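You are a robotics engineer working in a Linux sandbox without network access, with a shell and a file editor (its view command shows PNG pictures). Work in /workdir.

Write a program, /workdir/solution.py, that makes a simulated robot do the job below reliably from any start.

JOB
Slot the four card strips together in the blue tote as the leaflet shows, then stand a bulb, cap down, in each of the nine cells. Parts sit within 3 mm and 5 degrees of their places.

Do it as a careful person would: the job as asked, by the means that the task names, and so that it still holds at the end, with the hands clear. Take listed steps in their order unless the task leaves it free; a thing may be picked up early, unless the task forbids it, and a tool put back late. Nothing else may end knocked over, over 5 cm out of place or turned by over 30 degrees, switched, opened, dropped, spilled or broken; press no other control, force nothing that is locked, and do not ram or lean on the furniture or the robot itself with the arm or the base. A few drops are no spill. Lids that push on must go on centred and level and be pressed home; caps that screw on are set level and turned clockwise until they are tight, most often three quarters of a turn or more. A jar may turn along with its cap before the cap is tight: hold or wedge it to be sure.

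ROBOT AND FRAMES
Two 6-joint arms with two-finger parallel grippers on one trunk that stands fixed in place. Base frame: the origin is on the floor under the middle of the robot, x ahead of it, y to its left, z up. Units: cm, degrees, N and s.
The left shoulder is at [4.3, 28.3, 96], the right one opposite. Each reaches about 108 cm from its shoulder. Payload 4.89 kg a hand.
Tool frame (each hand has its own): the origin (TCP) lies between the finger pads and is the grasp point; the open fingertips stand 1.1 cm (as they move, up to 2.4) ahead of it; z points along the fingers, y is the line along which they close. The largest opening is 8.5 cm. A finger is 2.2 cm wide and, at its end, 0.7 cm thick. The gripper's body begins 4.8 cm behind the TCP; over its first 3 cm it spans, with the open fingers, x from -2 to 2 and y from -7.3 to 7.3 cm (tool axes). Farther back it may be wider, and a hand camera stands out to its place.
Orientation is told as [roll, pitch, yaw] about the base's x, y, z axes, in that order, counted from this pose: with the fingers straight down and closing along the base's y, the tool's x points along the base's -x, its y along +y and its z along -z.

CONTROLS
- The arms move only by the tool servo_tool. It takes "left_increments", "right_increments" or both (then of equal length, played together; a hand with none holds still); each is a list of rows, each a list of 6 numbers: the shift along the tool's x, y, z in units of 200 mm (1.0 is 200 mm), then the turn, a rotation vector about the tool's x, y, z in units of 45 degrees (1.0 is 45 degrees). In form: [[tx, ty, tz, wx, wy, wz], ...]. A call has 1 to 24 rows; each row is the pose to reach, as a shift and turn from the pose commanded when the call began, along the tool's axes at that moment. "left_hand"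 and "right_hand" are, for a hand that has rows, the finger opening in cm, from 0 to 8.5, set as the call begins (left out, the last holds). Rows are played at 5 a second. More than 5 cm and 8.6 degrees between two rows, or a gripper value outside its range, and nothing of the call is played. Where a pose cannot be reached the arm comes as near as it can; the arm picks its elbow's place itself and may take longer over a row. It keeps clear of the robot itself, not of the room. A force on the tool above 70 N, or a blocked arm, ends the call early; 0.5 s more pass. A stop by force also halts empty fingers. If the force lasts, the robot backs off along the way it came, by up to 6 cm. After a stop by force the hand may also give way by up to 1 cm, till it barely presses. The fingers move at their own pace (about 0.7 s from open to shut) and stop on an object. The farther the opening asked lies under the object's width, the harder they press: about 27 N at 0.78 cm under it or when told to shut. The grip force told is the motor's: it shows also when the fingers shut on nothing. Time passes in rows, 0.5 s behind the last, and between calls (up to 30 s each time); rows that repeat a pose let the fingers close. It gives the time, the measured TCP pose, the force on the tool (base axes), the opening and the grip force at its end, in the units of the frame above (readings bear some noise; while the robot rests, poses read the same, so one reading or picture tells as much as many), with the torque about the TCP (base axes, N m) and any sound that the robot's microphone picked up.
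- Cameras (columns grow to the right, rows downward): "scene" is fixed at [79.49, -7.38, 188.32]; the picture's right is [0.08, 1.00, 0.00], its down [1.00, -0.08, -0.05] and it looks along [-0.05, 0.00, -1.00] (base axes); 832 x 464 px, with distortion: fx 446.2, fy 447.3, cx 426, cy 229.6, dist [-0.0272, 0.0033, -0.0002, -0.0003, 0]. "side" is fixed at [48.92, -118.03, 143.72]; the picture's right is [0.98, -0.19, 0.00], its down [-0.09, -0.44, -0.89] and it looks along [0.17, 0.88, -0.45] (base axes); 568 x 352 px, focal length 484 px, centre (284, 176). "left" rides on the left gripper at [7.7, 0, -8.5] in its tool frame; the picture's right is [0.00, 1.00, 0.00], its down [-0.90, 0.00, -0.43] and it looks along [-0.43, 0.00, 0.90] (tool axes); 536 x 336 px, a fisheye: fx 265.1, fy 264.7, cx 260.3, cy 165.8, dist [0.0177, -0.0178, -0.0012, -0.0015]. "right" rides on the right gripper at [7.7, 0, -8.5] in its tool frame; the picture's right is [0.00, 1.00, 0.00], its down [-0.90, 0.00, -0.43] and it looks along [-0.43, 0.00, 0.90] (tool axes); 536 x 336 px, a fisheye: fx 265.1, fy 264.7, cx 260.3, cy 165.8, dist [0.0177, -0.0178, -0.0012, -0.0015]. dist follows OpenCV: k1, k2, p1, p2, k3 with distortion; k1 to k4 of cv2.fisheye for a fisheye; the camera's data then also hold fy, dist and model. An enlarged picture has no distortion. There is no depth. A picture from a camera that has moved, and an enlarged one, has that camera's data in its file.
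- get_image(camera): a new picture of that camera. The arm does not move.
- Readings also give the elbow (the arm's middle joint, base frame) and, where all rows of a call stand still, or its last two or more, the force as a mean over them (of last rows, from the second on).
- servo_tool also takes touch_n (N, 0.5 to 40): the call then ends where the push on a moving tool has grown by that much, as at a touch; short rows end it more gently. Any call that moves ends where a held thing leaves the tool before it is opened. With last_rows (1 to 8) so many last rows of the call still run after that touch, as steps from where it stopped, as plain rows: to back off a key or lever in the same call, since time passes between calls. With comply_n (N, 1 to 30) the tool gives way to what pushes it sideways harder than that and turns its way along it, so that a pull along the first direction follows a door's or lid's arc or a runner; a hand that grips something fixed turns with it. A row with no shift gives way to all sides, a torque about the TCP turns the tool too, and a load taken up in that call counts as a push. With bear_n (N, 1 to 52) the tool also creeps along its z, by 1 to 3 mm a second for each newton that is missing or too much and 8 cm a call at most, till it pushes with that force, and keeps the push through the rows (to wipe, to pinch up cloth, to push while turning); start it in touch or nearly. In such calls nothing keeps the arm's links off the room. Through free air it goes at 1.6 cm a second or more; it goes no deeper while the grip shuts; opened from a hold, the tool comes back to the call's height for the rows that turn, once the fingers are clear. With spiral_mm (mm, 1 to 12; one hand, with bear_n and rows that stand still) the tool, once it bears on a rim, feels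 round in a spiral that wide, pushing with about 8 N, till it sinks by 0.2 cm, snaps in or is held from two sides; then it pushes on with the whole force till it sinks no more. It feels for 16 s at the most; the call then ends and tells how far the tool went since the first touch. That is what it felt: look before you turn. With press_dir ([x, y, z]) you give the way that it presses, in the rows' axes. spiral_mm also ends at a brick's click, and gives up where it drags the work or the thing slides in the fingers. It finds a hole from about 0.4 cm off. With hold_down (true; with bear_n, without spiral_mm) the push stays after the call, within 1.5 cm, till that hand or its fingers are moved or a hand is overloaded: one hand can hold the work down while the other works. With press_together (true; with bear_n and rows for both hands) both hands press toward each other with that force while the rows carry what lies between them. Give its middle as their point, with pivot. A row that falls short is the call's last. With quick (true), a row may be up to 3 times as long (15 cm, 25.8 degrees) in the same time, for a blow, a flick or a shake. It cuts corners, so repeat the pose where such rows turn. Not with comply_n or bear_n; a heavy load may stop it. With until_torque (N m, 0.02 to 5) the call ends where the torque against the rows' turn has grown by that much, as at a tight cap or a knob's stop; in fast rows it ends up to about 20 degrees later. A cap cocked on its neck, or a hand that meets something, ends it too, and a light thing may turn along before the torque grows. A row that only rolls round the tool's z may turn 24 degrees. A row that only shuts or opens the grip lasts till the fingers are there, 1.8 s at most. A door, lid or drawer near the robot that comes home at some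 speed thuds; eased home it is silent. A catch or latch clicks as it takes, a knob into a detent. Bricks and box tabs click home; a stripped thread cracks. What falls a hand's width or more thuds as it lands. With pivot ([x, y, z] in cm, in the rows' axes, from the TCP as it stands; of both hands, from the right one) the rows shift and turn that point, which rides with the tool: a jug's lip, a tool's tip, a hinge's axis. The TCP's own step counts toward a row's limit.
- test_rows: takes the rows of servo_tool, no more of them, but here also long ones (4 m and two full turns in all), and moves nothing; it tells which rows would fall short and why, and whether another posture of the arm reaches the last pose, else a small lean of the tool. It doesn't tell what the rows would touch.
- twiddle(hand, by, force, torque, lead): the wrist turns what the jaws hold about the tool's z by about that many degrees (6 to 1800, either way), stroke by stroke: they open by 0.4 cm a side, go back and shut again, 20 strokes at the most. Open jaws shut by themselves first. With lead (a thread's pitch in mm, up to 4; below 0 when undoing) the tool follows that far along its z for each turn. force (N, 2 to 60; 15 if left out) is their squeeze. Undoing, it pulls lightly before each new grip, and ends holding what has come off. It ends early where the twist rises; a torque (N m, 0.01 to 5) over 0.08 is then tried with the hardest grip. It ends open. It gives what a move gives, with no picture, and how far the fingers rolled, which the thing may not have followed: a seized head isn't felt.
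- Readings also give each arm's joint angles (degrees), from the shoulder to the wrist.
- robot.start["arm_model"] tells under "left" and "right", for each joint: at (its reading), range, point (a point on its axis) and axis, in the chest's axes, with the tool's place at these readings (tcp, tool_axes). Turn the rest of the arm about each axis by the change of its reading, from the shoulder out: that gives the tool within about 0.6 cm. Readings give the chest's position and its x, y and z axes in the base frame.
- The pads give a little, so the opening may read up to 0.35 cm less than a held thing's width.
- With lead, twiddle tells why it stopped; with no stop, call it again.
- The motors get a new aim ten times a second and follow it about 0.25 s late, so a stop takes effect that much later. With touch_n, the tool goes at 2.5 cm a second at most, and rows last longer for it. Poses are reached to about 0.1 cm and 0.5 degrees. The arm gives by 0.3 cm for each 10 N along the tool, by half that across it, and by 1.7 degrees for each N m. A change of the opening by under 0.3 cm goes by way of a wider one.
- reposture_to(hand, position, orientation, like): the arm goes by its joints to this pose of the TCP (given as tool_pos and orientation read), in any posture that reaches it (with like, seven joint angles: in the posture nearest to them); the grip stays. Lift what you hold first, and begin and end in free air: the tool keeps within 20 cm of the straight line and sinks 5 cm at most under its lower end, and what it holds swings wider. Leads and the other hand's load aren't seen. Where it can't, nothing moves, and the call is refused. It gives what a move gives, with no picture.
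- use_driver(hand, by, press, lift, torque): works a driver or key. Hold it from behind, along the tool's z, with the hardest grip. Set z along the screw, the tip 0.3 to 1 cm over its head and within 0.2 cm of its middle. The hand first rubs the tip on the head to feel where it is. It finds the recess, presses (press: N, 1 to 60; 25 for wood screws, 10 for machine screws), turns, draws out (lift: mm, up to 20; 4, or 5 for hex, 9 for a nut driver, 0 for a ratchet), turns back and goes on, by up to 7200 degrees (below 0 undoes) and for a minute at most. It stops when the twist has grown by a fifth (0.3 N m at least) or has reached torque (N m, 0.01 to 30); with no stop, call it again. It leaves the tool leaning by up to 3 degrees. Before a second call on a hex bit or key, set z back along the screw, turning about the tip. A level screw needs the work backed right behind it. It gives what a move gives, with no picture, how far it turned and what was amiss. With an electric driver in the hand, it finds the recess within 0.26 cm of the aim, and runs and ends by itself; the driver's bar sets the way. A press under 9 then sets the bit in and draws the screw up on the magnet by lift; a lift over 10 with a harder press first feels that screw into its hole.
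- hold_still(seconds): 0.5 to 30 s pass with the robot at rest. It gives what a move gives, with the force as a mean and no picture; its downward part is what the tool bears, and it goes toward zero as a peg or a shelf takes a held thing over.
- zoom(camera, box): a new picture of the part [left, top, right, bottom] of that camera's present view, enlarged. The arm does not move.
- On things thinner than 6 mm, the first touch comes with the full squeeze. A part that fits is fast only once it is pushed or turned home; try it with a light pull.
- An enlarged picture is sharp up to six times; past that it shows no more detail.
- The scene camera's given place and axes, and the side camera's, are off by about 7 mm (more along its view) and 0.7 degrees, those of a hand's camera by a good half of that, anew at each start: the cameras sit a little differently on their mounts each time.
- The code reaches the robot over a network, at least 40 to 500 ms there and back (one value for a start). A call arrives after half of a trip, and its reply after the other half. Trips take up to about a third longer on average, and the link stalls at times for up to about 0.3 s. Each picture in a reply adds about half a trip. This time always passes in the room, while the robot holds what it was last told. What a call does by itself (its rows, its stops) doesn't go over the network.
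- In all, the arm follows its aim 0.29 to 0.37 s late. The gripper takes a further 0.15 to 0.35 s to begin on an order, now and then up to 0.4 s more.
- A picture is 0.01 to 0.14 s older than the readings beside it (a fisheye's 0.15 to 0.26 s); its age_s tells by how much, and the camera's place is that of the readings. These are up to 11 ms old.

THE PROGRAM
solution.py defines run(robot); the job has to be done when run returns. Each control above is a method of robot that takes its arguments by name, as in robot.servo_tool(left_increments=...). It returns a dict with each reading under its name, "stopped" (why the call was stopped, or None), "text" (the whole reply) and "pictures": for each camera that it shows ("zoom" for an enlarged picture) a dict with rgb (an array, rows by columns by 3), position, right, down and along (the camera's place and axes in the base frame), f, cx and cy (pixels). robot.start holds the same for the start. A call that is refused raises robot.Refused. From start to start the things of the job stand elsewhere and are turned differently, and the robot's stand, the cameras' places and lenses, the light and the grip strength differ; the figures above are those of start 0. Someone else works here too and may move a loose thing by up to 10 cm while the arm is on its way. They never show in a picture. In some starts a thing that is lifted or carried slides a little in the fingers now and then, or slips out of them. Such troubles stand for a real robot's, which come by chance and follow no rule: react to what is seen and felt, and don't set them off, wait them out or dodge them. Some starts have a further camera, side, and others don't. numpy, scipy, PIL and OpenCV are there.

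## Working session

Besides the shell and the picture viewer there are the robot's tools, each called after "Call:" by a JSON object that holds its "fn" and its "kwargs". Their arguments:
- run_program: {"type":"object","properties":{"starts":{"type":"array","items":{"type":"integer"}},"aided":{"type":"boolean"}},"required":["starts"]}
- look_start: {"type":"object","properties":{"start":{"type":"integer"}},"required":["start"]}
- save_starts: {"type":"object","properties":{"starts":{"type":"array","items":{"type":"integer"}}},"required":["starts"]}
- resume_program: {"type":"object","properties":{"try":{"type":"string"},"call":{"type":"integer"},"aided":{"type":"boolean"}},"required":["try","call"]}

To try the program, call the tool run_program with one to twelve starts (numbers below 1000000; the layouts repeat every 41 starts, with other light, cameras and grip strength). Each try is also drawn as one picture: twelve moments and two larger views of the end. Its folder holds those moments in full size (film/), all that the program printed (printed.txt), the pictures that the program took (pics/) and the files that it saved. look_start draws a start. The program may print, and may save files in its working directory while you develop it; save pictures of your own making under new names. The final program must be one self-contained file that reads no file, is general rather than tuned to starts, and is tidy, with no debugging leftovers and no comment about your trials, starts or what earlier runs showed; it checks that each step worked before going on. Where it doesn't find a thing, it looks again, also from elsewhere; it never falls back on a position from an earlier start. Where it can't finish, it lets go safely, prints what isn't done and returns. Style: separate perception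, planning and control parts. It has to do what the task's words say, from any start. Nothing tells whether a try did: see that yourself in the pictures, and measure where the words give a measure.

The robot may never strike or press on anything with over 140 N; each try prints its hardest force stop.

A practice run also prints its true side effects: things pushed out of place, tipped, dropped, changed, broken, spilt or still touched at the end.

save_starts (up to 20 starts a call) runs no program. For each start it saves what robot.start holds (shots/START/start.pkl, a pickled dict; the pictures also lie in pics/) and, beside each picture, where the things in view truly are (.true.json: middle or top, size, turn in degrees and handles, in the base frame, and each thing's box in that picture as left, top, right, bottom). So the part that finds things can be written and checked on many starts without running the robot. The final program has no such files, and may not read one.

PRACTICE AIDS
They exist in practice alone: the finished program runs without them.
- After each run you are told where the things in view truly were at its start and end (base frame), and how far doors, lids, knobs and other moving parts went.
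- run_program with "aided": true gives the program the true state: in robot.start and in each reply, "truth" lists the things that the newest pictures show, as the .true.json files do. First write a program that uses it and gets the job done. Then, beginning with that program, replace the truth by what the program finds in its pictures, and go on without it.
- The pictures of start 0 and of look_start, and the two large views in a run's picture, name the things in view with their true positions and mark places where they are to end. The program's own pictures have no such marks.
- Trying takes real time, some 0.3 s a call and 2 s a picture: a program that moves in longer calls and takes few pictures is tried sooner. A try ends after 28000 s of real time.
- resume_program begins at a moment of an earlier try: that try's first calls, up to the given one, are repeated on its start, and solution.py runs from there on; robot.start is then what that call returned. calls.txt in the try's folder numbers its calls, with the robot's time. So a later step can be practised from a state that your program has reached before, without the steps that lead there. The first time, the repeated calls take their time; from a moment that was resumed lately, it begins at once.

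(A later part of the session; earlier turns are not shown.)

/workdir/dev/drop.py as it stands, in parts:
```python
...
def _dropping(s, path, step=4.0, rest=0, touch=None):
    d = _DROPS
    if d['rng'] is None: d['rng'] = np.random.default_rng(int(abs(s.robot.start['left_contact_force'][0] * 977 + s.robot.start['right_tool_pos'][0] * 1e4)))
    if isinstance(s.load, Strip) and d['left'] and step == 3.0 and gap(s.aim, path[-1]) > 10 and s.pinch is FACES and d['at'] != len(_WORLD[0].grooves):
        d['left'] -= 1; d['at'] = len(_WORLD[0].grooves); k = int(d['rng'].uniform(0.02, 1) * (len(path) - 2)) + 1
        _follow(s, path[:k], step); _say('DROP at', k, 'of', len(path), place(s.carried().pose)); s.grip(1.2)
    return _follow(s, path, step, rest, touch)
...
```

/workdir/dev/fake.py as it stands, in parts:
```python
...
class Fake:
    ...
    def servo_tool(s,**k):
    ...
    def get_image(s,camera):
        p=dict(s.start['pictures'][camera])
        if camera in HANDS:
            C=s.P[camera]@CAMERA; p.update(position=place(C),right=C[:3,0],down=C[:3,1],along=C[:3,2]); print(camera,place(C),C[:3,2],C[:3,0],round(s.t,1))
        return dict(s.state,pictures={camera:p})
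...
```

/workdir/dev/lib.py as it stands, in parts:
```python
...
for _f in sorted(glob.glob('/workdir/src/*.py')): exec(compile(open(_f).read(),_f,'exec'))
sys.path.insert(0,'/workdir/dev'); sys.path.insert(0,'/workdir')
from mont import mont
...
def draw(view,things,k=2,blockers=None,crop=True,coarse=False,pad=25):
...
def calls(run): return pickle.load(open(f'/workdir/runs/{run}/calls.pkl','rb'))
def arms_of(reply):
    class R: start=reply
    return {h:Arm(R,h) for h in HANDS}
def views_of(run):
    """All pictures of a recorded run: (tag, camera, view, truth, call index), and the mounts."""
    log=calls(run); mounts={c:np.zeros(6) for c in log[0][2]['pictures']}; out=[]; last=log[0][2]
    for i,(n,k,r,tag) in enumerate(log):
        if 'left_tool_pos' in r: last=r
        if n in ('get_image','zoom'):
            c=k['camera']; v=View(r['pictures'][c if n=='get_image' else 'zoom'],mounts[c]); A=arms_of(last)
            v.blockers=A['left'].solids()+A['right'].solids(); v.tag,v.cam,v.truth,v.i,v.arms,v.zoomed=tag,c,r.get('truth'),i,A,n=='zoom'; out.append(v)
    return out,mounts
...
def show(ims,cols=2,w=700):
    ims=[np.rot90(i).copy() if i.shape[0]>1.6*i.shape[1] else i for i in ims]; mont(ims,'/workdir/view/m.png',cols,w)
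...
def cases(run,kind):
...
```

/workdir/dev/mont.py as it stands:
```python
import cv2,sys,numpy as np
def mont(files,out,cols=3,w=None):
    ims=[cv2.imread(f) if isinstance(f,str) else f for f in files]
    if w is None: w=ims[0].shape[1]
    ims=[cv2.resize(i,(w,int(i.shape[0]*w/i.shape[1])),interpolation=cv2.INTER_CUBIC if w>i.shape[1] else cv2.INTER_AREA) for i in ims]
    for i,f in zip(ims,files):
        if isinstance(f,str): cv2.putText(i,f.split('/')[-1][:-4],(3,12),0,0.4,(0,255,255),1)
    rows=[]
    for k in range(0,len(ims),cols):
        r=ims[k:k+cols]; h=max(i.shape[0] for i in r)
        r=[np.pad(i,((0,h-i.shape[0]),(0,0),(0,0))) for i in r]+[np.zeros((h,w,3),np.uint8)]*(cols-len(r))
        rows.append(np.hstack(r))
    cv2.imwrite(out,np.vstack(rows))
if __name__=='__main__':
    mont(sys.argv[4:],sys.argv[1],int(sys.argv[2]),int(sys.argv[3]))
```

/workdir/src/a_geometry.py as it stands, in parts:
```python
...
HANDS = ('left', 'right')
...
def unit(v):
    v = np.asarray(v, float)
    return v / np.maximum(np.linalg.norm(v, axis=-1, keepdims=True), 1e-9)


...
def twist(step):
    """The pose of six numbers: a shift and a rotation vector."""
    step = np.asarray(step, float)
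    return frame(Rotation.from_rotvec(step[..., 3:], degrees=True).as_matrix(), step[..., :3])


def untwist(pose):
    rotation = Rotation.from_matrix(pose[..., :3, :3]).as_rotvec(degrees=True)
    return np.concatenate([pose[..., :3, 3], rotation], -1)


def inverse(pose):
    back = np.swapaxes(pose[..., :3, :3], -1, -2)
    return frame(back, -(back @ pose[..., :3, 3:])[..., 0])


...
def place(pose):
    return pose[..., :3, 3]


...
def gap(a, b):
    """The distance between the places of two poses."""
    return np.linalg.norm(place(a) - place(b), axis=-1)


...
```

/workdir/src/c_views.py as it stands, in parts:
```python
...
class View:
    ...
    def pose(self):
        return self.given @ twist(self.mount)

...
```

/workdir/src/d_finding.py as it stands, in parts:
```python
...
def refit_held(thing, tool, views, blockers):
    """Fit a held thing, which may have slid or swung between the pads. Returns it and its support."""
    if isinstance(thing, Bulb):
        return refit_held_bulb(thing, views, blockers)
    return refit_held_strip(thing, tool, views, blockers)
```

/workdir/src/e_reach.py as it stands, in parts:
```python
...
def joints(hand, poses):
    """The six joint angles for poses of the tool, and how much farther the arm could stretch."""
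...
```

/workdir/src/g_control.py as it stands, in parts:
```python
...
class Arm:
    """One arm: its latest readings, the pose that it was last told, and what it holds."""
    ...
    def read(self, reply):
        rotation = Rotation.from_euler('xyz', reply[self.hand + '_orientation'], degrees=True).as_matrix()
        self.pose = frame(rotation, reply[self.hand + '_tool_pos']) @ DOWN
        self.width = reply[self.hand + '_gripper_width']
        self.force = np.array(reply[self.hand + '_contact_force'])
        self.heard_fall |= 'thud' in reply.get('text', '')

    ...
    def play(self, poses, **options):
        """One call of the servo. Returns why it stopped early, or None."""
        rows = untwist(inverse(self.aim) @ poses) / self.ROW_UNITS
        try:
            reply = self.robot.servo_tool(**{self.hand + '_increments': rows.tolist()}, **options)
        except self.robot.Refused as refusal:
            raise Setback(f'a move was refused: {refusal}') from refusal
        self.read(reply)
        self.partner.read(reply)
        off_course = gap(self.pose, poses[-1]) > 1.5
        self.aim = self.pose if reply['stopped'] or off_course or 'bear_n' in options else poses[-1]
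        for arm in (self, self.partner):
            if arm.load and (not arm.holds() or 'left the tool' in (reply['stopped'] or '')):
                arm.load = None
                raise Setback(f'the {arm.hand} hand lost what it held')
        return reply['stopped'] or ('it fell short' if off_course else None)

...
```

View /workdir/view/m.png

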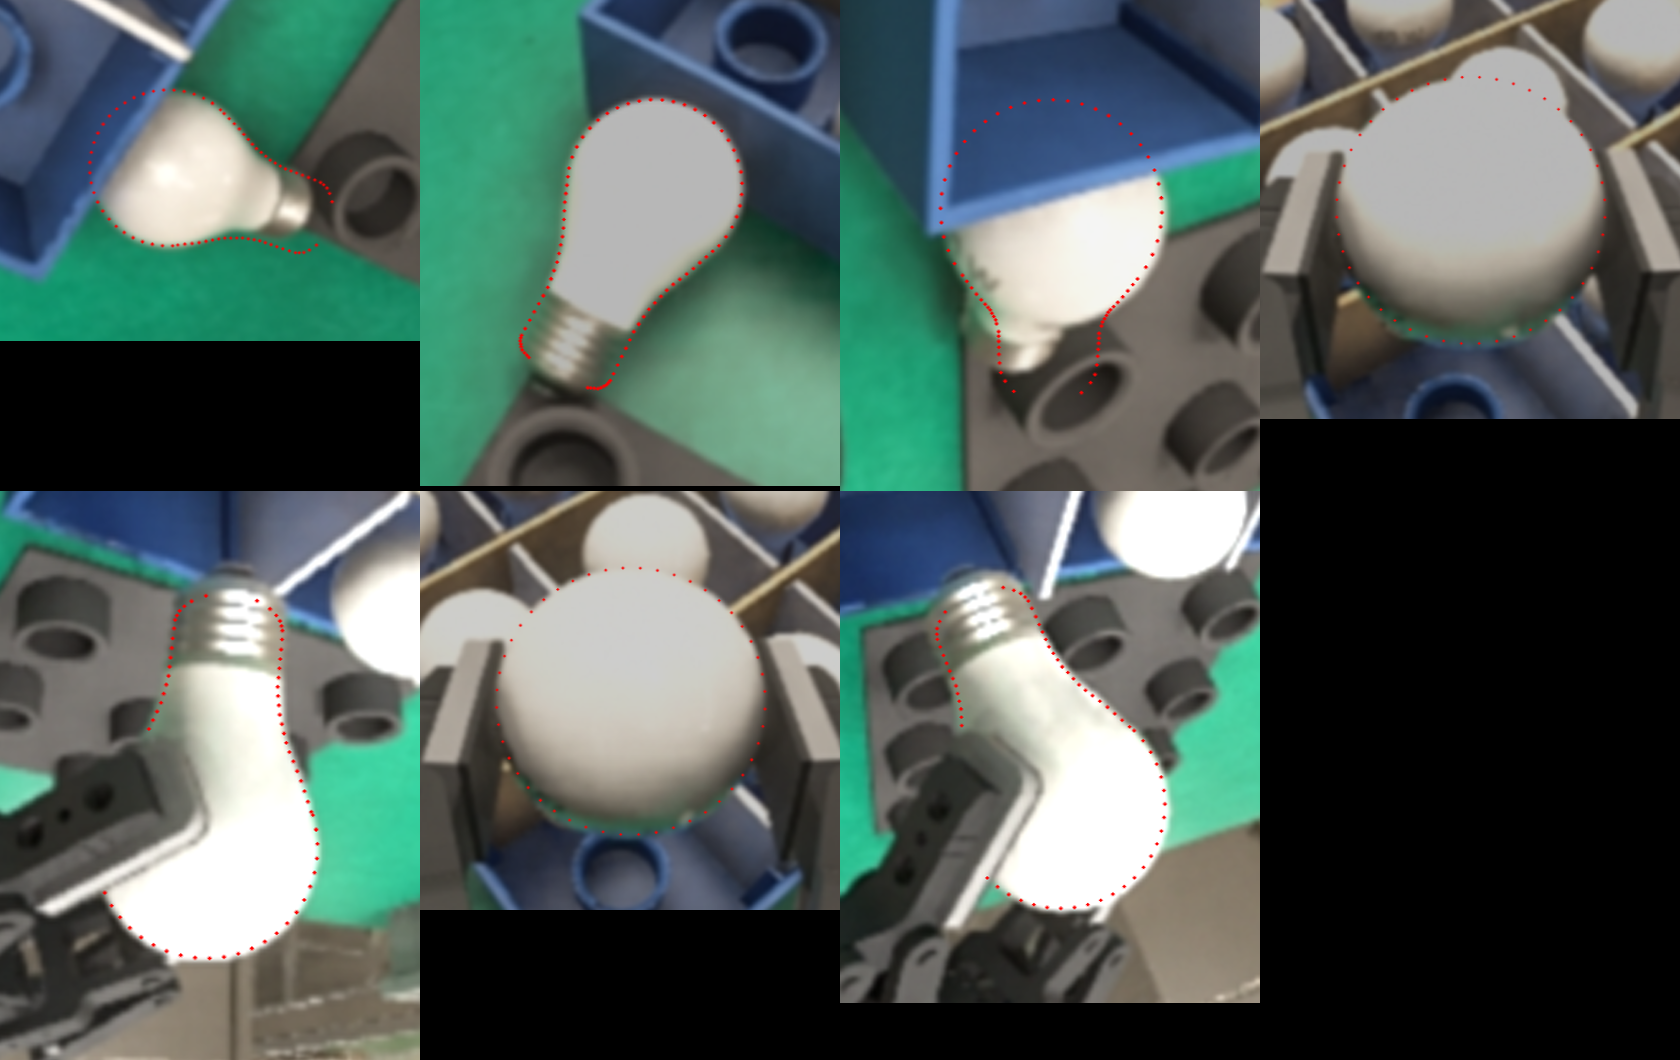

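```bash
cd /workdir/dev; cat > /tmp/a.py <<'E'
import sys; sys.path.insert(0,'/workdir/dev')
from lib import *
def pr(run,a,b,hand):
    L=calls(run)
    for i in range(a,b+1):
        n,k,r,_=L[i]
        if n=='servo_tool':
            rows=k.get('left_increments') or k.get('right_increments')
            print(i,'%.1f'%r['t'],{a:b for a,b in k.items() if 'incr' not in a},len(rows),'pos',r[hand+'_tool_pos'],r[hand+'_orientation'],'w',r[hand+'_gripper_width'],'F',r[hand+'_contact_force'],r[hand+'_finger_force'],r['stopped'])
            if i==b or r['stopped']: print('    ',r['text'][:420].replace('\n',' | '))
        else: print(i,n,k,[ (t['centre'],t['tilt']) for t in r.get('truth') or [] if 'pearl' in t['name'] and np.linalg.norm(np.array(t['centre'][:2])-P)<9])
P=np.array([84.4,-6.2]); pr('015_start19',115,123,'left')
P=np.array([90.6,-51.2]); pr('015_start20',188,195,'right')
for run,i in (('015_start16',259),('015_start19',315),('015_start20',448)):
    L=calls(run); n,k,r,_=L[i]; print(run,r['text'][:300].replace('\n',' | '), r['left_joint angles'], r['right_joint angles'], r['right_tool_pos'])
    A=arms_of(L[i-1][2] if 'left_tool_pos' in L[i-1][2] else L[i-2][2])
    P_=A['left'].pose@twist(np.array(k['left_increments'])*Arm.ROW_UNITS)
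    J,sl=joints('left',P_); print(J[[0,len(J)//2,-1]],sl[-1],place(P_[-1]),len(J))
E
python3 /tmp/a.py
```

```text
115 275.8 {} 11 pos [83.52, -5.18, 89.52] [0.2, -10.0, -49.7] w 6.53 F [-0.4, -0.5, -0.5] 0.0 None
116 get_image {'camera': 'left'} [([84.4, -6.2, 78.4], 0)]
117 277.3 {} 2 pos [83.69, -5.57, 86.39] [0.2, -10.0, -49.7] w 6.53 F [0.0, 0.1, -0.6] 0.1 None
118 280.6 {'touch_n': 10} 12 pos [84.36, -6.01, 81.63] [0.2, -10.0, -49.7] w 6.53 F [-0.7, 0.6, -0.3] 0.0 None
119 282.2 {'left_hand': 3.8200000000000003} 1 pos [84.36, -6.01, 81.63] [0.2, -10.0, -50.2] w 3.76 F [-0.8, 0.6, 0.7] 0.1 None
120 283.6 {'left_hand': 6.5} 1 pos [84.36, -6.01, 81.63] [0.2, -10.0, -50.2] w 6.54 F [-1.2, 0.0, 0.4] 0.0 None
121 285.5 {} 5 pos [83.86, -5.44, 85.42] [0.2, -10.0, -50.2] w 6.54 F [-0.3, -0.1, 0.4] 0.1 None
122 286.9 {} 3 pos [83.81, -5.39, 88.85] [0.2, -10.0, -50.2] w 6.54 F [-0.1, 0.2, 0.5] 0.1 None
123 291.4 {} 18 pos [35.89, 60.25, 104.1] [-0.2, -0.5, 0.0] w 6.45 F [0.4, 0.4, 0.6] 0.0 None
     t: 291.4 | left_tool_pos: [35.89, 60.25, 104.1] | left_orientation: [-0.2, -0.5, 0.0] | left_contact_force: [0.4, 0.4, 0.6] | left_torque: [0.05, -0.02, -0.02] | left_gripper_width: 6.45 | left_finger_force: 0.0 | left_joint angles: [-54.3, -22.6, 0.0, 122.9, 100.4, 89.5, -54.3] | left_elbow: [-3.06, 28.35, 135.16] | right_tool_pos: [35.76, -59.68, 104.18] | right_orientation: [0.0, -0.1, 0.0] | right_contact_force: [0.0, -0.6, 0.0] | right
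188 get_image {'camera': 'right'} [([90.6, -51.2, 78.4], 0)]
189 492.6 {} 2 pos [90.71, -50.33, 86.59] [-0.1, -9.8, -90.0] w 6.46 F [0.0, -0.5, 0.0] 0.0 None
190 496.0 {'touch_n': 10} 12 pos [90.6, -51.1, 81.29] [-0.1, -9.8, -90.0] w 6.46 F [0.2, 0.4, 0.2] 0.0 None
191 497.6 {'right_hand': 3.8200000000000003} 1 pos [90.6, -51.1, 81.3] [-0.1, -9.8, -90.0] w 3.76 F [-1.1, 0.6, -0.2] 0.1 None
192 499.3 {'right_hand': 6.5} 1 pos [90.6, -51.1, 81.3] [-0.1, -9.8, -90.0] w 6.48 F [-0.3, 0.9, 0.0] 0.0 None
193 501.3 {} 5 pos [90.67, -50.42, 85.33] [0.0, -9.8, -90.0] w 6.48 F [-0.3, 0.1, 0.0] 0.0 None
194 502.9 {} 3 pos [90.7, -50.4, 88.88] [-0.1, -9.8, -90.0] w 6.48 F [1.2, 0.0, 1.0] 0.0 None
195 506.5 {} 13 pos [90.75, -50.41, 88.83] [-0.1, -9.8, -90.0] w 6.48 F [-0.8, 0.4, -0.2] 0.1 None
     t: 506.5 | left_tool_pos: [35.77, 59.72, 103.46] | left_orientation: [-0.2, -0.3, 0.0] | left_contact_force: [-0.8, 0.9, -0.2] | left_torque: [-0.01, 0.02, -0.01] | left_gripper_width: 8.49 | left_finger_force: 0.1 | left_joint angles: [-53.8, -23.0, 0.0, 124.0, 101.0, 89.6, -53.8] | left_elbow: [-3.2, 28.23, 135.07] | right_tool_pos: [90.75, -50.41, 88.83] | right_orientation: [-0.1, -9.8, -90.0] | right_contact_force: [-0.8, 0.4, -0.2] | 
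015_start16 t: 611.7 | left_tool_pos: [34.65, 59.35, 103.84] | left_orientation: [0.4, 0.0, 0.5] | left_contact_force: [-1.1, 0.3, -0.4] | left_torque: [-0.01, -0.03, -0.04] | left_gripper_width: 8.47 | left_finger_force: 0.1 | left_joint angles: [-54.6, -25.1, 0.0, 124.7, 99.8, 90.2, -54.2] | left_elbow: [-3.94, 26.98, 134.27 [-54.6, -25.1, 0.0, 124.7, 99.8, 90.2, -54.2] [-0.5, 17.0, 0.0, 118.4, 135.2, 89.8, -70.7] [56.04, -28.93, 84.53]
[[  4.16  47.44  50.84  79.44  51.96 -86.32]
 [-16.16   2.79 107.92 103.92  70.18 -60.92]
 [-53.98 -23.95 124.12 100.41  90.41 -53.49]] 43.307315968609444 [ 35.19  59.64 103.77] 15
015_start19 t: 719.2 | left_tool_pos: [60.54, 11.94, 94.49] | left_orientation: [-26.2, -37.8, -21.6] | left_contact_force: [0.3, 0.3, 0.2] | left_mean force: [0.56, -0.8, 0.15] | left_torque: [-0.01, 0.0, 0.0] | left_gripper_width: 8.53 | left_finger_force: 0.0 | left_joint angles: [2.3, 16.7, 0.0, 122.6, 167.0, 53.2, -19.1] |  [2.3, 16.7, 0.0, 122.6, 167.0, 53.2, -19.1] [16.1, 35.1, 0.0, 104.2, 174.7, 55.0, 140.9] [65.34, 3.56, 90.76]
[[-50.48 -25.42 127.14 103.91  86.95 -52.65]
 [-10.26  -7.02 134.55 148.94  65.95 -24.9 ]
 [  2.2   16.52 122.53 166.89  52.97 -18.98]] 42.31325735240544 [60.53 11.91 94.73] 16
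015_start20 t: 1106.1 | left_tool_pos: [35.15, 58.73, 104.31] | left_orientation: [-0.4, -0.2, 0.7] | left_contact_force: [-0.4, 0.0, 1.0] | left_torque: [-0.01, 0.02, -0.03] | left_gripper_width: 8.49 | left_finger_force: 0.1 | left_joint angles: [-53.6, -24.9, 0.0, 123.7, 98.6, 89.6, -52.9] | left_elbow: [-3.72, 26.93, 134.5 [-53.6, -24.9, 0.0, 123.7, 98.6, 89.6, -52.9] [4.6, 41.3, 0.0, 109.8, 204.4, 52.9, 154.2] [71.97, -8.56, 90.06]
[[ 13.6   24.96 106.92 166.44  64.07 -60.89]
 [ -8.36 -12.87 130.26 136.6   80.12 -45.51]
 [-53.36 -24.56 123.67  99.09  89.96 -52.71]] 43.02491420407183 [ 35.29  58.89 104.25] 15
```

```bash
cd /workdir/dev; cat > /tmp/a.py <<'E'
import sys; sys.path.insert(0,'/workdir/dev')
from lib import *
for run in ('015_start16','015_start20'):
    L=calls(run); A=arms_of(L[0][2]); aim={h:A[h].pose for h in HANDS}; out=[]
    for i,(n,k,r,_) in enumerate(L):
        if n!='servo_tool': continue
        A=arms_of(r)
        for h in HANDS:
            if h+'_increments' in k:
                rows=np.array(k[h+'_increments'])*Arm.ROW_UNITS; P=aim[h]@twist(rows[-1])
                off=gap(A[h].pose,P)>1.5
                still=len(rows)>1 and np.allclose(rows[-1],rows[-2]) or len(rows)==1
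                if still and not r['stopped']: out.append((i,h[0],place(A[h].pose),place(A[h].pose-P),untwist(inverse(P)@A[h].pose)[3:]))
                if r['stopped']: out.append((i,h[0],'STOP',r['stopped'][:90],''))
                aim[h]=A[h].pose if r['stopped'] or off else P
    for o in out[:75 if run.endswith('16') else 0]: print(*o)
    E=np.array([np.linalg.norm(o[3]) for o in out if not isinstance(o[2],str)]); print(run,np.percentile(E,[50,75,90,99]))
E
python3 /tmp/a.py; sed -n 114,121p ../runs/015_start19/calls.txt | cut -c1-150
```

```text
4 l [66.36  8.24 94.29] [ 0.06 -0.15  0.04] [-0. -0.  0.]
6 l [78.88  7.87 94.65] [-0.06  0.07 -0.08] [0.03 0.05 0.17]
8 l [59.58 -0.9  91.81] [0.05 0.04 0.05] [0.03 0.12 0.15]
11 r [69.23 -5.27 95.74] [-0.21  0.07 -0.  ] [0.13 0.   0.1 ]
13 r [62.16  8.11 92.3 ] [-0.08  0.1   0.04] [-0.13  0.09 -0.1 ]
15 r [78.36 -3.54 95.67] [ 0.05 -0.06 -0.14] [-0.12  0.02  0.23]
18 l [66.78 32.58 97.08] [ 0.3  -0.07  0.09] [-0.03 -0.07  0.03]
20 l [79.24 22.4  94.72] [-0.15 -0.08 -0.05] [ 0.14  0.08 -0.  ]
22 l [78.59 32.77 97.  ] [-0.05  0.12  0.01] [ 0.03  0.12 -0.08]
25 l [71.59 24.1  96.75] [-0.01 -0.13 -0.06] [-0.08 -0.04 -0.07]
28 r [ 59.36 -37.35 111.59] [-0.07 -0.02 -0.12] [-0.04  0.07  0.14]
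30 r [ 65.32  -9.93 107.71] [-0.    0.26 -0.14] [-0.15  0.29  0.17]
32 l [ 36.15  60.17 104.16] [0.15 0.17 0.16] [-0.  -0.1 -0.2]
33 l [70.79 37.74 88.08] [ 0.27 -0.01 -0.31] [0.02 0.19 0.11]
36 l [70.58 37.93 80.44] [0.07 0.16 0.05] [0.01 0.19 0.11]
37 l [70.58 37.92 80.43] [0.07 0.15 0.04] [0.01 0.19 0.11]
40 l [77.91  0.37 90.18] [-0.05  0.27 -0.14] [-0.19 -0.29 -0.11]
41 r [ 59.88  -7.5  101.87] [-0.2   0.09 -0.19] [ 0.12 -0.04 -0.23]
44 l [77.91  0.39 90.19] [-0.02  0.22 -0.09] [ 0.14 -0.1  -0.19]
48 l [77.95  0.44 80.05] [0.01 0.02 0.29] [ 0.22 -0.31  0.21]
49 l [77.86  0.31 87.74] [ 0.03 -0.03 -0.02] [0.11 0.19 0.21]
50 r [65.98 -5.54 91.58] [-0.    0.22 -0.08] [ 0.12 -0.04 -0.23]
53 l [77.82  0.32 87.77] [-0.01 -0.02  0.01] [0.21 0.09 0.21]
54 l [73.74 28.25 88.45] [ 0.05 -0.01  0.03] [-0.16  0.05  0.09]
57 l [73.71 28.2  80.41] [ 0.02 -0.08 -0.01] [-0.17  0.05  0.1 ]
58 l [73.71 28.21 80.42] [ 0.02 -0.07 -0.  ] [-0.17  0.05  0.1 ]
61 l [70.7   0.26 90.34] [ 0.09 -0.12  0.05] [ 0.01 -0.25 -0.15]
62 r [ 52.94  -8.14 102.08] [ 0.08 -0.32 -0.17] [ 0.11 -0.06  0.03]
65 l [70.56  0.3  90.22] [ 0.02 -0.1   0.01] [ 0.05 -0.25  0.19]
69 l [70.51  0.62 80.02] [-0.04 -0.02  0.33] [-0.03 -0.05  0.09]
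70 l [70.48  0.74 87.68] [ 0.01  0.12 -0.01] [-0.03 -0.05  0.09]
71 r [58.42 -5.35 91.7 ] [-0.15  0.19  0.04] [ 0.11 -0.15 -0.01]
74 l [70.48  0.75 87.68] [ 0.01  0.13 -0.01] [-0.03 -0.05  0.09]
75 l [72.11 32.91 87.86] [ 0.02 -0.1   0.11] [ 0.22 -0.02  0.04]
78 l [72.19 32.95 79.79] [0.07 0.   0.05] [ 0.24 -0.01  0.15]
79 l [72.19 32.96 79.79] [0.07 0.01 0.05] [ 0.14 -0.01  0.15]
81 l [74.45 -3.62 89.56] [-0.06 -0.24 -0.05] [ 0.19 -0.09  0.1 ]
82 r [ 68.18 -15.76  98.8 ] [ 0.16 -0.11  0.04] [ 0.13 -0.01 -0.15]
85 l [74.53 -3.5  89.48] [ 0.05 -0.14  0.  ] [-0.02  0.2  -0.17]
89 l [74.36 -3.33 79.36] [0.07 0.03 0.32] [-0.03  0.1  -0.17]
90 l [74.37 -3.48 86.95] [ 0.1  -0.08 -0.09] [-0.03  0.1  -0.17]
91 r [ 68.   -15.63  91.73] [ 0.02 -0.22  0.07] [ 0.13 -0.01 -0.15]
94 l [74.37 -3.47 86.94] [ 0.1  -0.07 -0.1 ] [-0.03  0.1  -0.17]
95 l [75.22 23.83 87.81] [-0.05  0.35  0.04] [-0.11 -0.03  0.16]
98 l [75.42 23.42 79.85] [ 0.13 -0.02  0.08] [-0.09 -0.03  0.24]
99 l [75.42 23.44 79.85] [0.13 0.   0.08] [-0.09 -0.03  0.14]
101 l [74.66  4.48 89.58] [-0.04 -0.13 -0.05] [-0.1   0.23  0.05]
104 l [74.86  4.53 89.49] [-0.07 -0.09  0.02] [0.21 0.14 0.21]
108 l [74.79  4.64 79.37] [0.05 0.02 0.31] [ 0.14 -0.06  0.21]
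109 l [74.7   4.65 87.22] [-0.04  0.01  0.16] [ 0.14 -0.06  0.21]
112 r [ 68.01 -15.63  91.74] [ 0.03 -0.22  0.08] [ 0.13 -0.01 -0.15]
113 r [ 98.6  -26.31  89.46] [-0.02  0.13  0.  ] [-0.04 -0.2  -0.2 ]
116 r [ 99.94 -26.32  81.72] [-0.    0.01  0.16] [-0.04 -0.2  -0.2 ]
117 r [ 99.94 -26.33  81.75] [-0.   -0.    0.19] [-0.04 -0.2  -0.2 ]
120 r [81.85  8.34 91.08] [ 0.13  0.04 -0.09] [-0.08 -0.    0.13]
121 l [ 36.13  59.96 104.04] [ 0.13 -0.04  0.04] [0.2 0.  0.1]
122 l [74.62 20.32 97.61] [-0.09  0.45 -0.35] [-0.31  0.12 -0.12]
125 r [81.99  8.37 91.09] [ 0.07 -0.01 -0.06] [ 0.04 -0.05  0.18]
127 r STOP stopped in row 15 (right hand): the force on the tool changed by as much as was asked; the 
128 r [81.88  8.29 82.13] [ 0.    0.   -0.01] [0. 0. 0.]
130 r [80.59  7.65 90.02] [-0.02  0.12  0.02] [0. 0. 0.]
132 r [80.59  7.65 90.01] [-0.02  0.12  0.01] [0. 0. 0.]
133 r [ 83.06 -48.23  89.95] [0.02 0.22 0.35] [ 0.1 -0.2 -0.2]
136 r [ 83.27 -48.48  81.69] [0.33 0.01 0.13] [ 0.1 -0.2 -0.2]
137 r [ 83.28 -48.48  81.73] [0.34 0.01 0.17] [ 0.1  0.2 -0.2]
140 r [82.28  0.4  91.19] [0.08 0.3  0.02] [ 0.1 -0.  -0.4]
141 l [83.17 14.25 98.1 ] [ 0.03  0.41 -0.3 ] [ 0.19  0.03 -0.33]
144 r [82.27  0.54 91.2 ] [0.1  0.22 0.02] [ 0.07  0.03 -0.44]
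146 r STOP stopped in row 7 (right hand): the force on the tool changed by as much as was asked; the  
148 r STOP stopped in row 8 (right hand): the force on the tool changed by as much as was asked; the  
150 r STOP stopped in row 7 (right hand): the force on the tool changed by as much as was asked; the  
152 r STOP stopped in row 8 (right hand): the force on the tool changed by as much as was asked; the  
154 r STOP stopped in row 14 (right hand): the force on the tool changed by as much as was asked; the 
155 r [82.19  0.14 82.13] [-0.01  0.01  0.  ] [0. 0. 0.]
157 r [82.28  0.26 90.18] [-0.04  0.12  0.05] [0. 0. 0.]
015_start16 [0.18 0.29 0.51 0.99]
015_start20 [0.14 0.23 0.45 0.77]
114 272.7 s servo_tool
115 275.8 s servo_tool
116 275.9 s get_image
117 277.3 s servo_tool
118 280.6 s servo_tool
119 282.2 s servo_tool
120 283.6 s servo_tool
121 285.5 s servo_tool
```

```bash
cd /workdir/dev; cat > /tmp/a.py <<'E'
import sys; sys.path.insert(0,'/workdir/dev')
from lib import *
D=[];
for run in ('015_start16','015_start20','015_start2'):
    L=calls(run); last=None
    for i,(n,k,r,_) in enumerate(L):
        if n!='servo_tool': continue
        A=arms_of(r)
        if last:
            j,h,P,still,nrow=last
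            if h+'_increments' not in k: D.append((still,np.linalg.norm(place(A[h].pose-P)),np.linalg.norm(untwist(inverse(P)@A[h].pose)[3:])))
        h='left' if 'left_increments' in k else 'right'; rows=np.array(k[h+'_increments'])
        last=(i,h,A[h].pose,int(np.sum(np.all(np.isclose(rows,rows[-1]),1)))-1,len(rows))
D=np.array(D)
for s in np.unique(D[:,0]): d=D[D[:,0]==s]; print(s,len(d),np.percentile(d[:,1],[50,90,100]),np.percentile(d[:,2],[50,90,100]))
print([k for k in L[34][2].keys()])
# error change over short moves
for run in ('015_start16','015_start20','015_start2'):
    L=calls(run); A=arms_of(L[0][2]); prev={h:A[h].pose for h in HANDS}; E=[]; st={h:True for h in HANDS}
    for i,(n,k,r,_) in enumerate(L):
        if n!='servo_tool': continue
        A=arms_of(r)
        for h in HANDS:
            if h+'_increments' in k:
                rows=np.array(k[h+'_increments'])*Arm.ROW_UNITS; P=prev[h]@twist(rows[-1])
                if not r['stopped'] and st[h]: E.append((np.linalg.norm(rows[-1,:3]),np.linalg.norm(rows[-1,:3]-rows[-2,:3]) if len(rows)>1 else np.linalg.norm(rows[-1,:3]),gap(A[h].pose,P)))
                st[h]=len(rows)>1 and np.linalg.norm(rows[-1,:3]-rows[-2,:3])<.1 or len(rows)==1
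            else: st[h]=True
            prev[h]=A[h].pose
    E=np.array(E)
    for a,b in((0,1),(1,10),(10,30),(30,200)):
        for nm,m in (('rest',E[:,1]<.6),('moving',E[:,1]>=.6)):
            e=E[(E[:,0]>=a)&(E[:,0]<b)&m]
            if len(e): print(run,a,b,nm,len(e),np.percentile(e[:,2],[50,90,100]))
E
python3 /tmp/a.py
```

```text
0.0 73 [0.04 0.08 0.12] [0.22 0.3  0.42]
2.0 16 [0.02 0.04 0.05] [0.   0.1  0.14]
3.0 110 [0.01 0.04 0.09] [0.   0.1  0.64]
['stopped', 'text', 'taken', 'truth', 'pictures']
015_start16 0 1 rest 42 [0.02 0.09 0.16]
015_start16 1 10 rest 28 [0.15 0.3  0.42]
015_start16 1 10 moving 28 [0.15 0.31 0.35]
015_start16 10 30 rest 26 [0.28 0.47 0.64]
015_start16 10 30 moving 4 [0.28 0.34 0.34]
015_start16 30 200 rest 25 [0.37 0.61 0.8 ]
015_start16 30 200 moving 18 [0.35 0.65 0.76]
015_start20 0 1 rest 57 [0.03 0.11 0.16]
015_start20 1 10 rest 47 [0.12 0.23 0.37]
015_start20 1 10 moving 29 [0.12 0.16 0.21]
015_start20 10 30 rest 32 [0.18 0.33 0.49]
015_start20 10 30 moving 3 [0.1  0.14 0.15]
015_start20 30 200 rest 29 [0.22 0.49 0.7 ]
015_start20 30 200 moving 24 [0.25 0.38 0.5 ]
015_start2 0 1 rest 43 [0.02 0.1  0.16]
015_start2 1 10 rest 31 [0.12 0.37 0.45]
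015_start2 1 10 moving 27 [0.11 0.18 0.21]
015_start2 10 30 rest 20 [0.2  0.39 0.42]
015_start2 10 30 moving 4 [0.18 0.25 0.28]
015_start2 30 200 rest 24 [0.3  0.45 0.63]
015_start2 30 200 moving 16 [0.27 0.41 0.46]
```

```bash
cd /workdir; python3 - <<'E'
import pickle
L=pickle.load(open('runs/015_start19/calls.pkl','rb'))
rows=L[118][1]['left_increments']
open('solution.py','w').write(f'''
import numpy as np
def near(r): return [(t['centre'],t['tilt']) for t in r.get('truth') or [] if 'pearl' in t['name'] and np.hypot(t['centre'][0]-84.4,t['centre'][1]+6.2)<12]
def run(robot):
    robot.servo_tool(left_increments={L[117][1]['left_increments']!r})
    print('after 117',near(robot.get_image(camera='left')))
    rows=np.array({rows!r})
    done=np.zeros(6)
    for k in (3,6,8,11):
        r=robot.servo_tool(left_increments=[(rows[k]-done).tolist()],touch_n=10); done=rows[k]
        print(k,r['left_tool_pos'],near(robot.get_image(camera='left')))
    r=robot.servo_tool(left_increments=[[0]*6],left_hand=3.82)
    print(r['left_gripper_width'],near(robot.get_image(camera='left')))
''')
E
```

```text
(no output)
```

Call:
{"fn": "resume_program", "kwargs": {"try": "015_start19", "call": 116, "aided": true}}

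```text
start 19: the program ran to its end; ended at 283 s after 12 calls; force stops 0; side effects: none; picture: runs/016_start19/film.png
truly, at the start (base frame, cm): divider tote middle [71.5, 13.5, 76.8], turned -81.0 degrees; white partition strip middle [62.4, 48.3, 78.1], turned 3.0 degrees; brown partition strip middle [62.7, 43.3, 78.1], turned 3.0 degrees; white partition strip middle [62.9, 38.3, 78.1], turned 3.0 degrees; brown partition strip middle [63.2, 33.3, 78.1], turned 3.0 degrees; pearl bulb middle [69.0, -33.9, 78.4], turned 93.0 degrees; pearl bulb middle [89.5, -24.5, 78.4], turned 0.0 degrees; pearl bulb middle [51.8, -26.0, 78.4], turned 50.0 degrees; pearl bulb middle [84.0, -15.8, 78.4], turned 121.0 degrees; pearl bulb middle [50.8, -7.9, 78.4], turned 90.0 degrees; pearl bulb middle [84.4, -6.2, 78.4], turned 42.0 degrees; pearl bulb middle [51.0, -1.0, 78.4], turned -172.0 degrees; pearl bulb middle [70.2, -18.8, 79.0], turned -149.0 degrees; pearl bulb middle [53.7, -35.5, 78.4], turned -83.0 degrees; bulb carrier middle [67.5, -15.5, 75.4], turned -90.0 degrees; strip holder middle [62.8, 40.8, 75.3], turned -87.0 degrees
truly, at the end (base frame, cm): divider tote middle [71.6, 13.6, 76.8], turned -81.0 degrees; white partition strip middle [75.2, 14.2, 77.7], turned -81.0 degrees; brown partition strip middle [72.2, 9.6, 77.7], turned 10.0 degrees; white partition strip middle [67.9, 13.0, 77.7], turned -81.0 degrees; brown partition strip middle [71.0, 17.5, 77.7], turned 9.0 degrees; pearl bulb middle [69.0, -33.9, 78.4], turned 93.0 degrees; pearl bulb middle [89.5, -24.5, 78.4], turned 0.0 degrees; pearl bulb middle [51.8, -26.0, 78.4], turned 50.0 degrees; pearl bulb middle [84.0, -15.8, 78.4], turned 121.0 degrees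; pearl bulb middle [50.8, -7.9, 78.4], turned 90.0 degrees; pearl bulb middle [85.4, -7.4, 76.0], turned 41.0 degrees; pearl bulb middle [51.0, -1.0, 78.4], turned -172.0 degrees; pearl bulb middle [70.2, -18.8, 79.0], turned -149.0 degrees; pearl bulb middle [53.7, -35.5, 78.4], turned -83.0 degrees; leaflet middle [100.6, 7.0, 87.3], turned -87.0 degrees; bulb carrier middle [67.5, -15.5, 75.4], turned -90.0 degrees
after 117 [([84.0, -15.8, 78.4], 0), ([85.4, -7.4, 76.0], 79)]
3 [83.93, -5.77, 84.74] [([84.0, -15.8, 78.4], 0), ([85.4, -7.4, 76.0], 79)]
6 [84.05, -5.83, 83.54] [([84.0, -15.8, 78.4], 0), ([85.4, -7.4, 76.0], 79)]
8 [84.25, -5.92, 82.57] [([84.0, -15.8, 78.4], 0), ([85.4, -7.4, 76.0], 79)]
11 [84.36, -5.93, 81.56] [([84.0, -15.8, 78.4], 0), ([85.4, -7.4, 76.0], 79)]
3.78 [([84.0, -15.8, 78.4], 0), ([85.4, -7.4, 76.0], 79)]
```

```bash
cd /workdir/dev; grep -n -B3 -A12 "not seen clearly" ../runs/015_start20/log.txt | cut -c1-200 | grep -v "Bulb"; cat ed.py; cat > /tmp/a.py <<'E'
import sys; sys.path.insert(0,'/workdir/dev')
from lib import *
ims=[]
for i,t,tool,VV,bl,T in cases('015_start20','held'):
    if 84<i<100:
        r,s=refit_held(t,tool,VV,bl); print(i,s,[ (v.cam,abs(unit(place(v.pose) - place(tool)) @ t.pose[:3, 1])) for v in VV])
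        ims+=[draw(v,[r],k=2,pad=30) for v in VV]
show(ims,2,700)
E
python3 /tmp/a.py
```

```text
88- 85  235.7    fit refit_held_strip Strip 0.56 [ 1.26  0.02 -0.71 -0.33 -6.09 -0.31]
89- 85  235.7    fit refit_held_strip Strip 0.00 [0. 0. 0. 0. 0. 0.]
90- 85  235.7   held 0.00 [0. 0. 0. 0. 0. 0.] brown [80.42 -4.21 87.85] yaw -2.9 tilt 4.7 err [ 0.12 -0.01 -0.05] true yaw -3.0 tilt 5
91: 85  235.7 SETBACK in check_load the held thing was not seen clearly
92- 90  249.1    fit locate_tote Tote 0.95 [-0.05  0.09 -0.   -0.   -0.   -0.01]
93- 90  249.1 SURVEY grooves [('white', -1), ('white', 1)] cells 0 bulbs 9 strips 1
94- 90  249.1      Tote [80.77 -0.15 74.  ] yaw 87.2 tilt 0.0 err [ 0.07 -0.15 -0.  ] true yaw 87.0 tilt 0 
95- 90  249.1      Carrier [ 82.5 -30.6  74. ] yaw -0.2 tilt 0.0 err [-0.  -0.1 -0. ] true yaw -90.0 tilt 0 
96- 90  249.1      Holder [83.06 24.12 74.  ] yaw -1.9 tilt 0.0  
97- 90  249.1      brown [82.77 16.57 78.1 ] yaw -2.0 tilt 0.1 err [ 0.07 -0.13  0.  ] true yaw -2.0 tilt 0 
def sub(path, old, new):
    path='/workdir/src/'+[f for f in __import__('os').listdir('/workdir/src') if f.startswith(path)][0]
    s=open(path).read(); assert s.count(old)==1,(path,old,s.count(old)); open(path,'w').write(s.replace(old,new))
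def cut(path, first, last, new):
    """Replace from the start of `first` up to (not including) `last`."""
    path='/workdir/src/'+[f for f in __import__('os').listdir('/workdir/src') if f.startswith(path)][0]
    s=open(path).read(); assert s.count(first)==1,(path,first,s.count(first)); a=s.index(first); b=s.index(last,a+1) if last else len(s); open(path,'w').write(s[:a]+new+s[b:])
85 0.0 [('left', np.float64(0.02563451672743668)), ('scene', np.float64(0.0680669470032396))]
94 0.8888888888888888 [('left', np.float64(0.026627994404129586)), ('right', np.float64(0.8774269422145907))]
```

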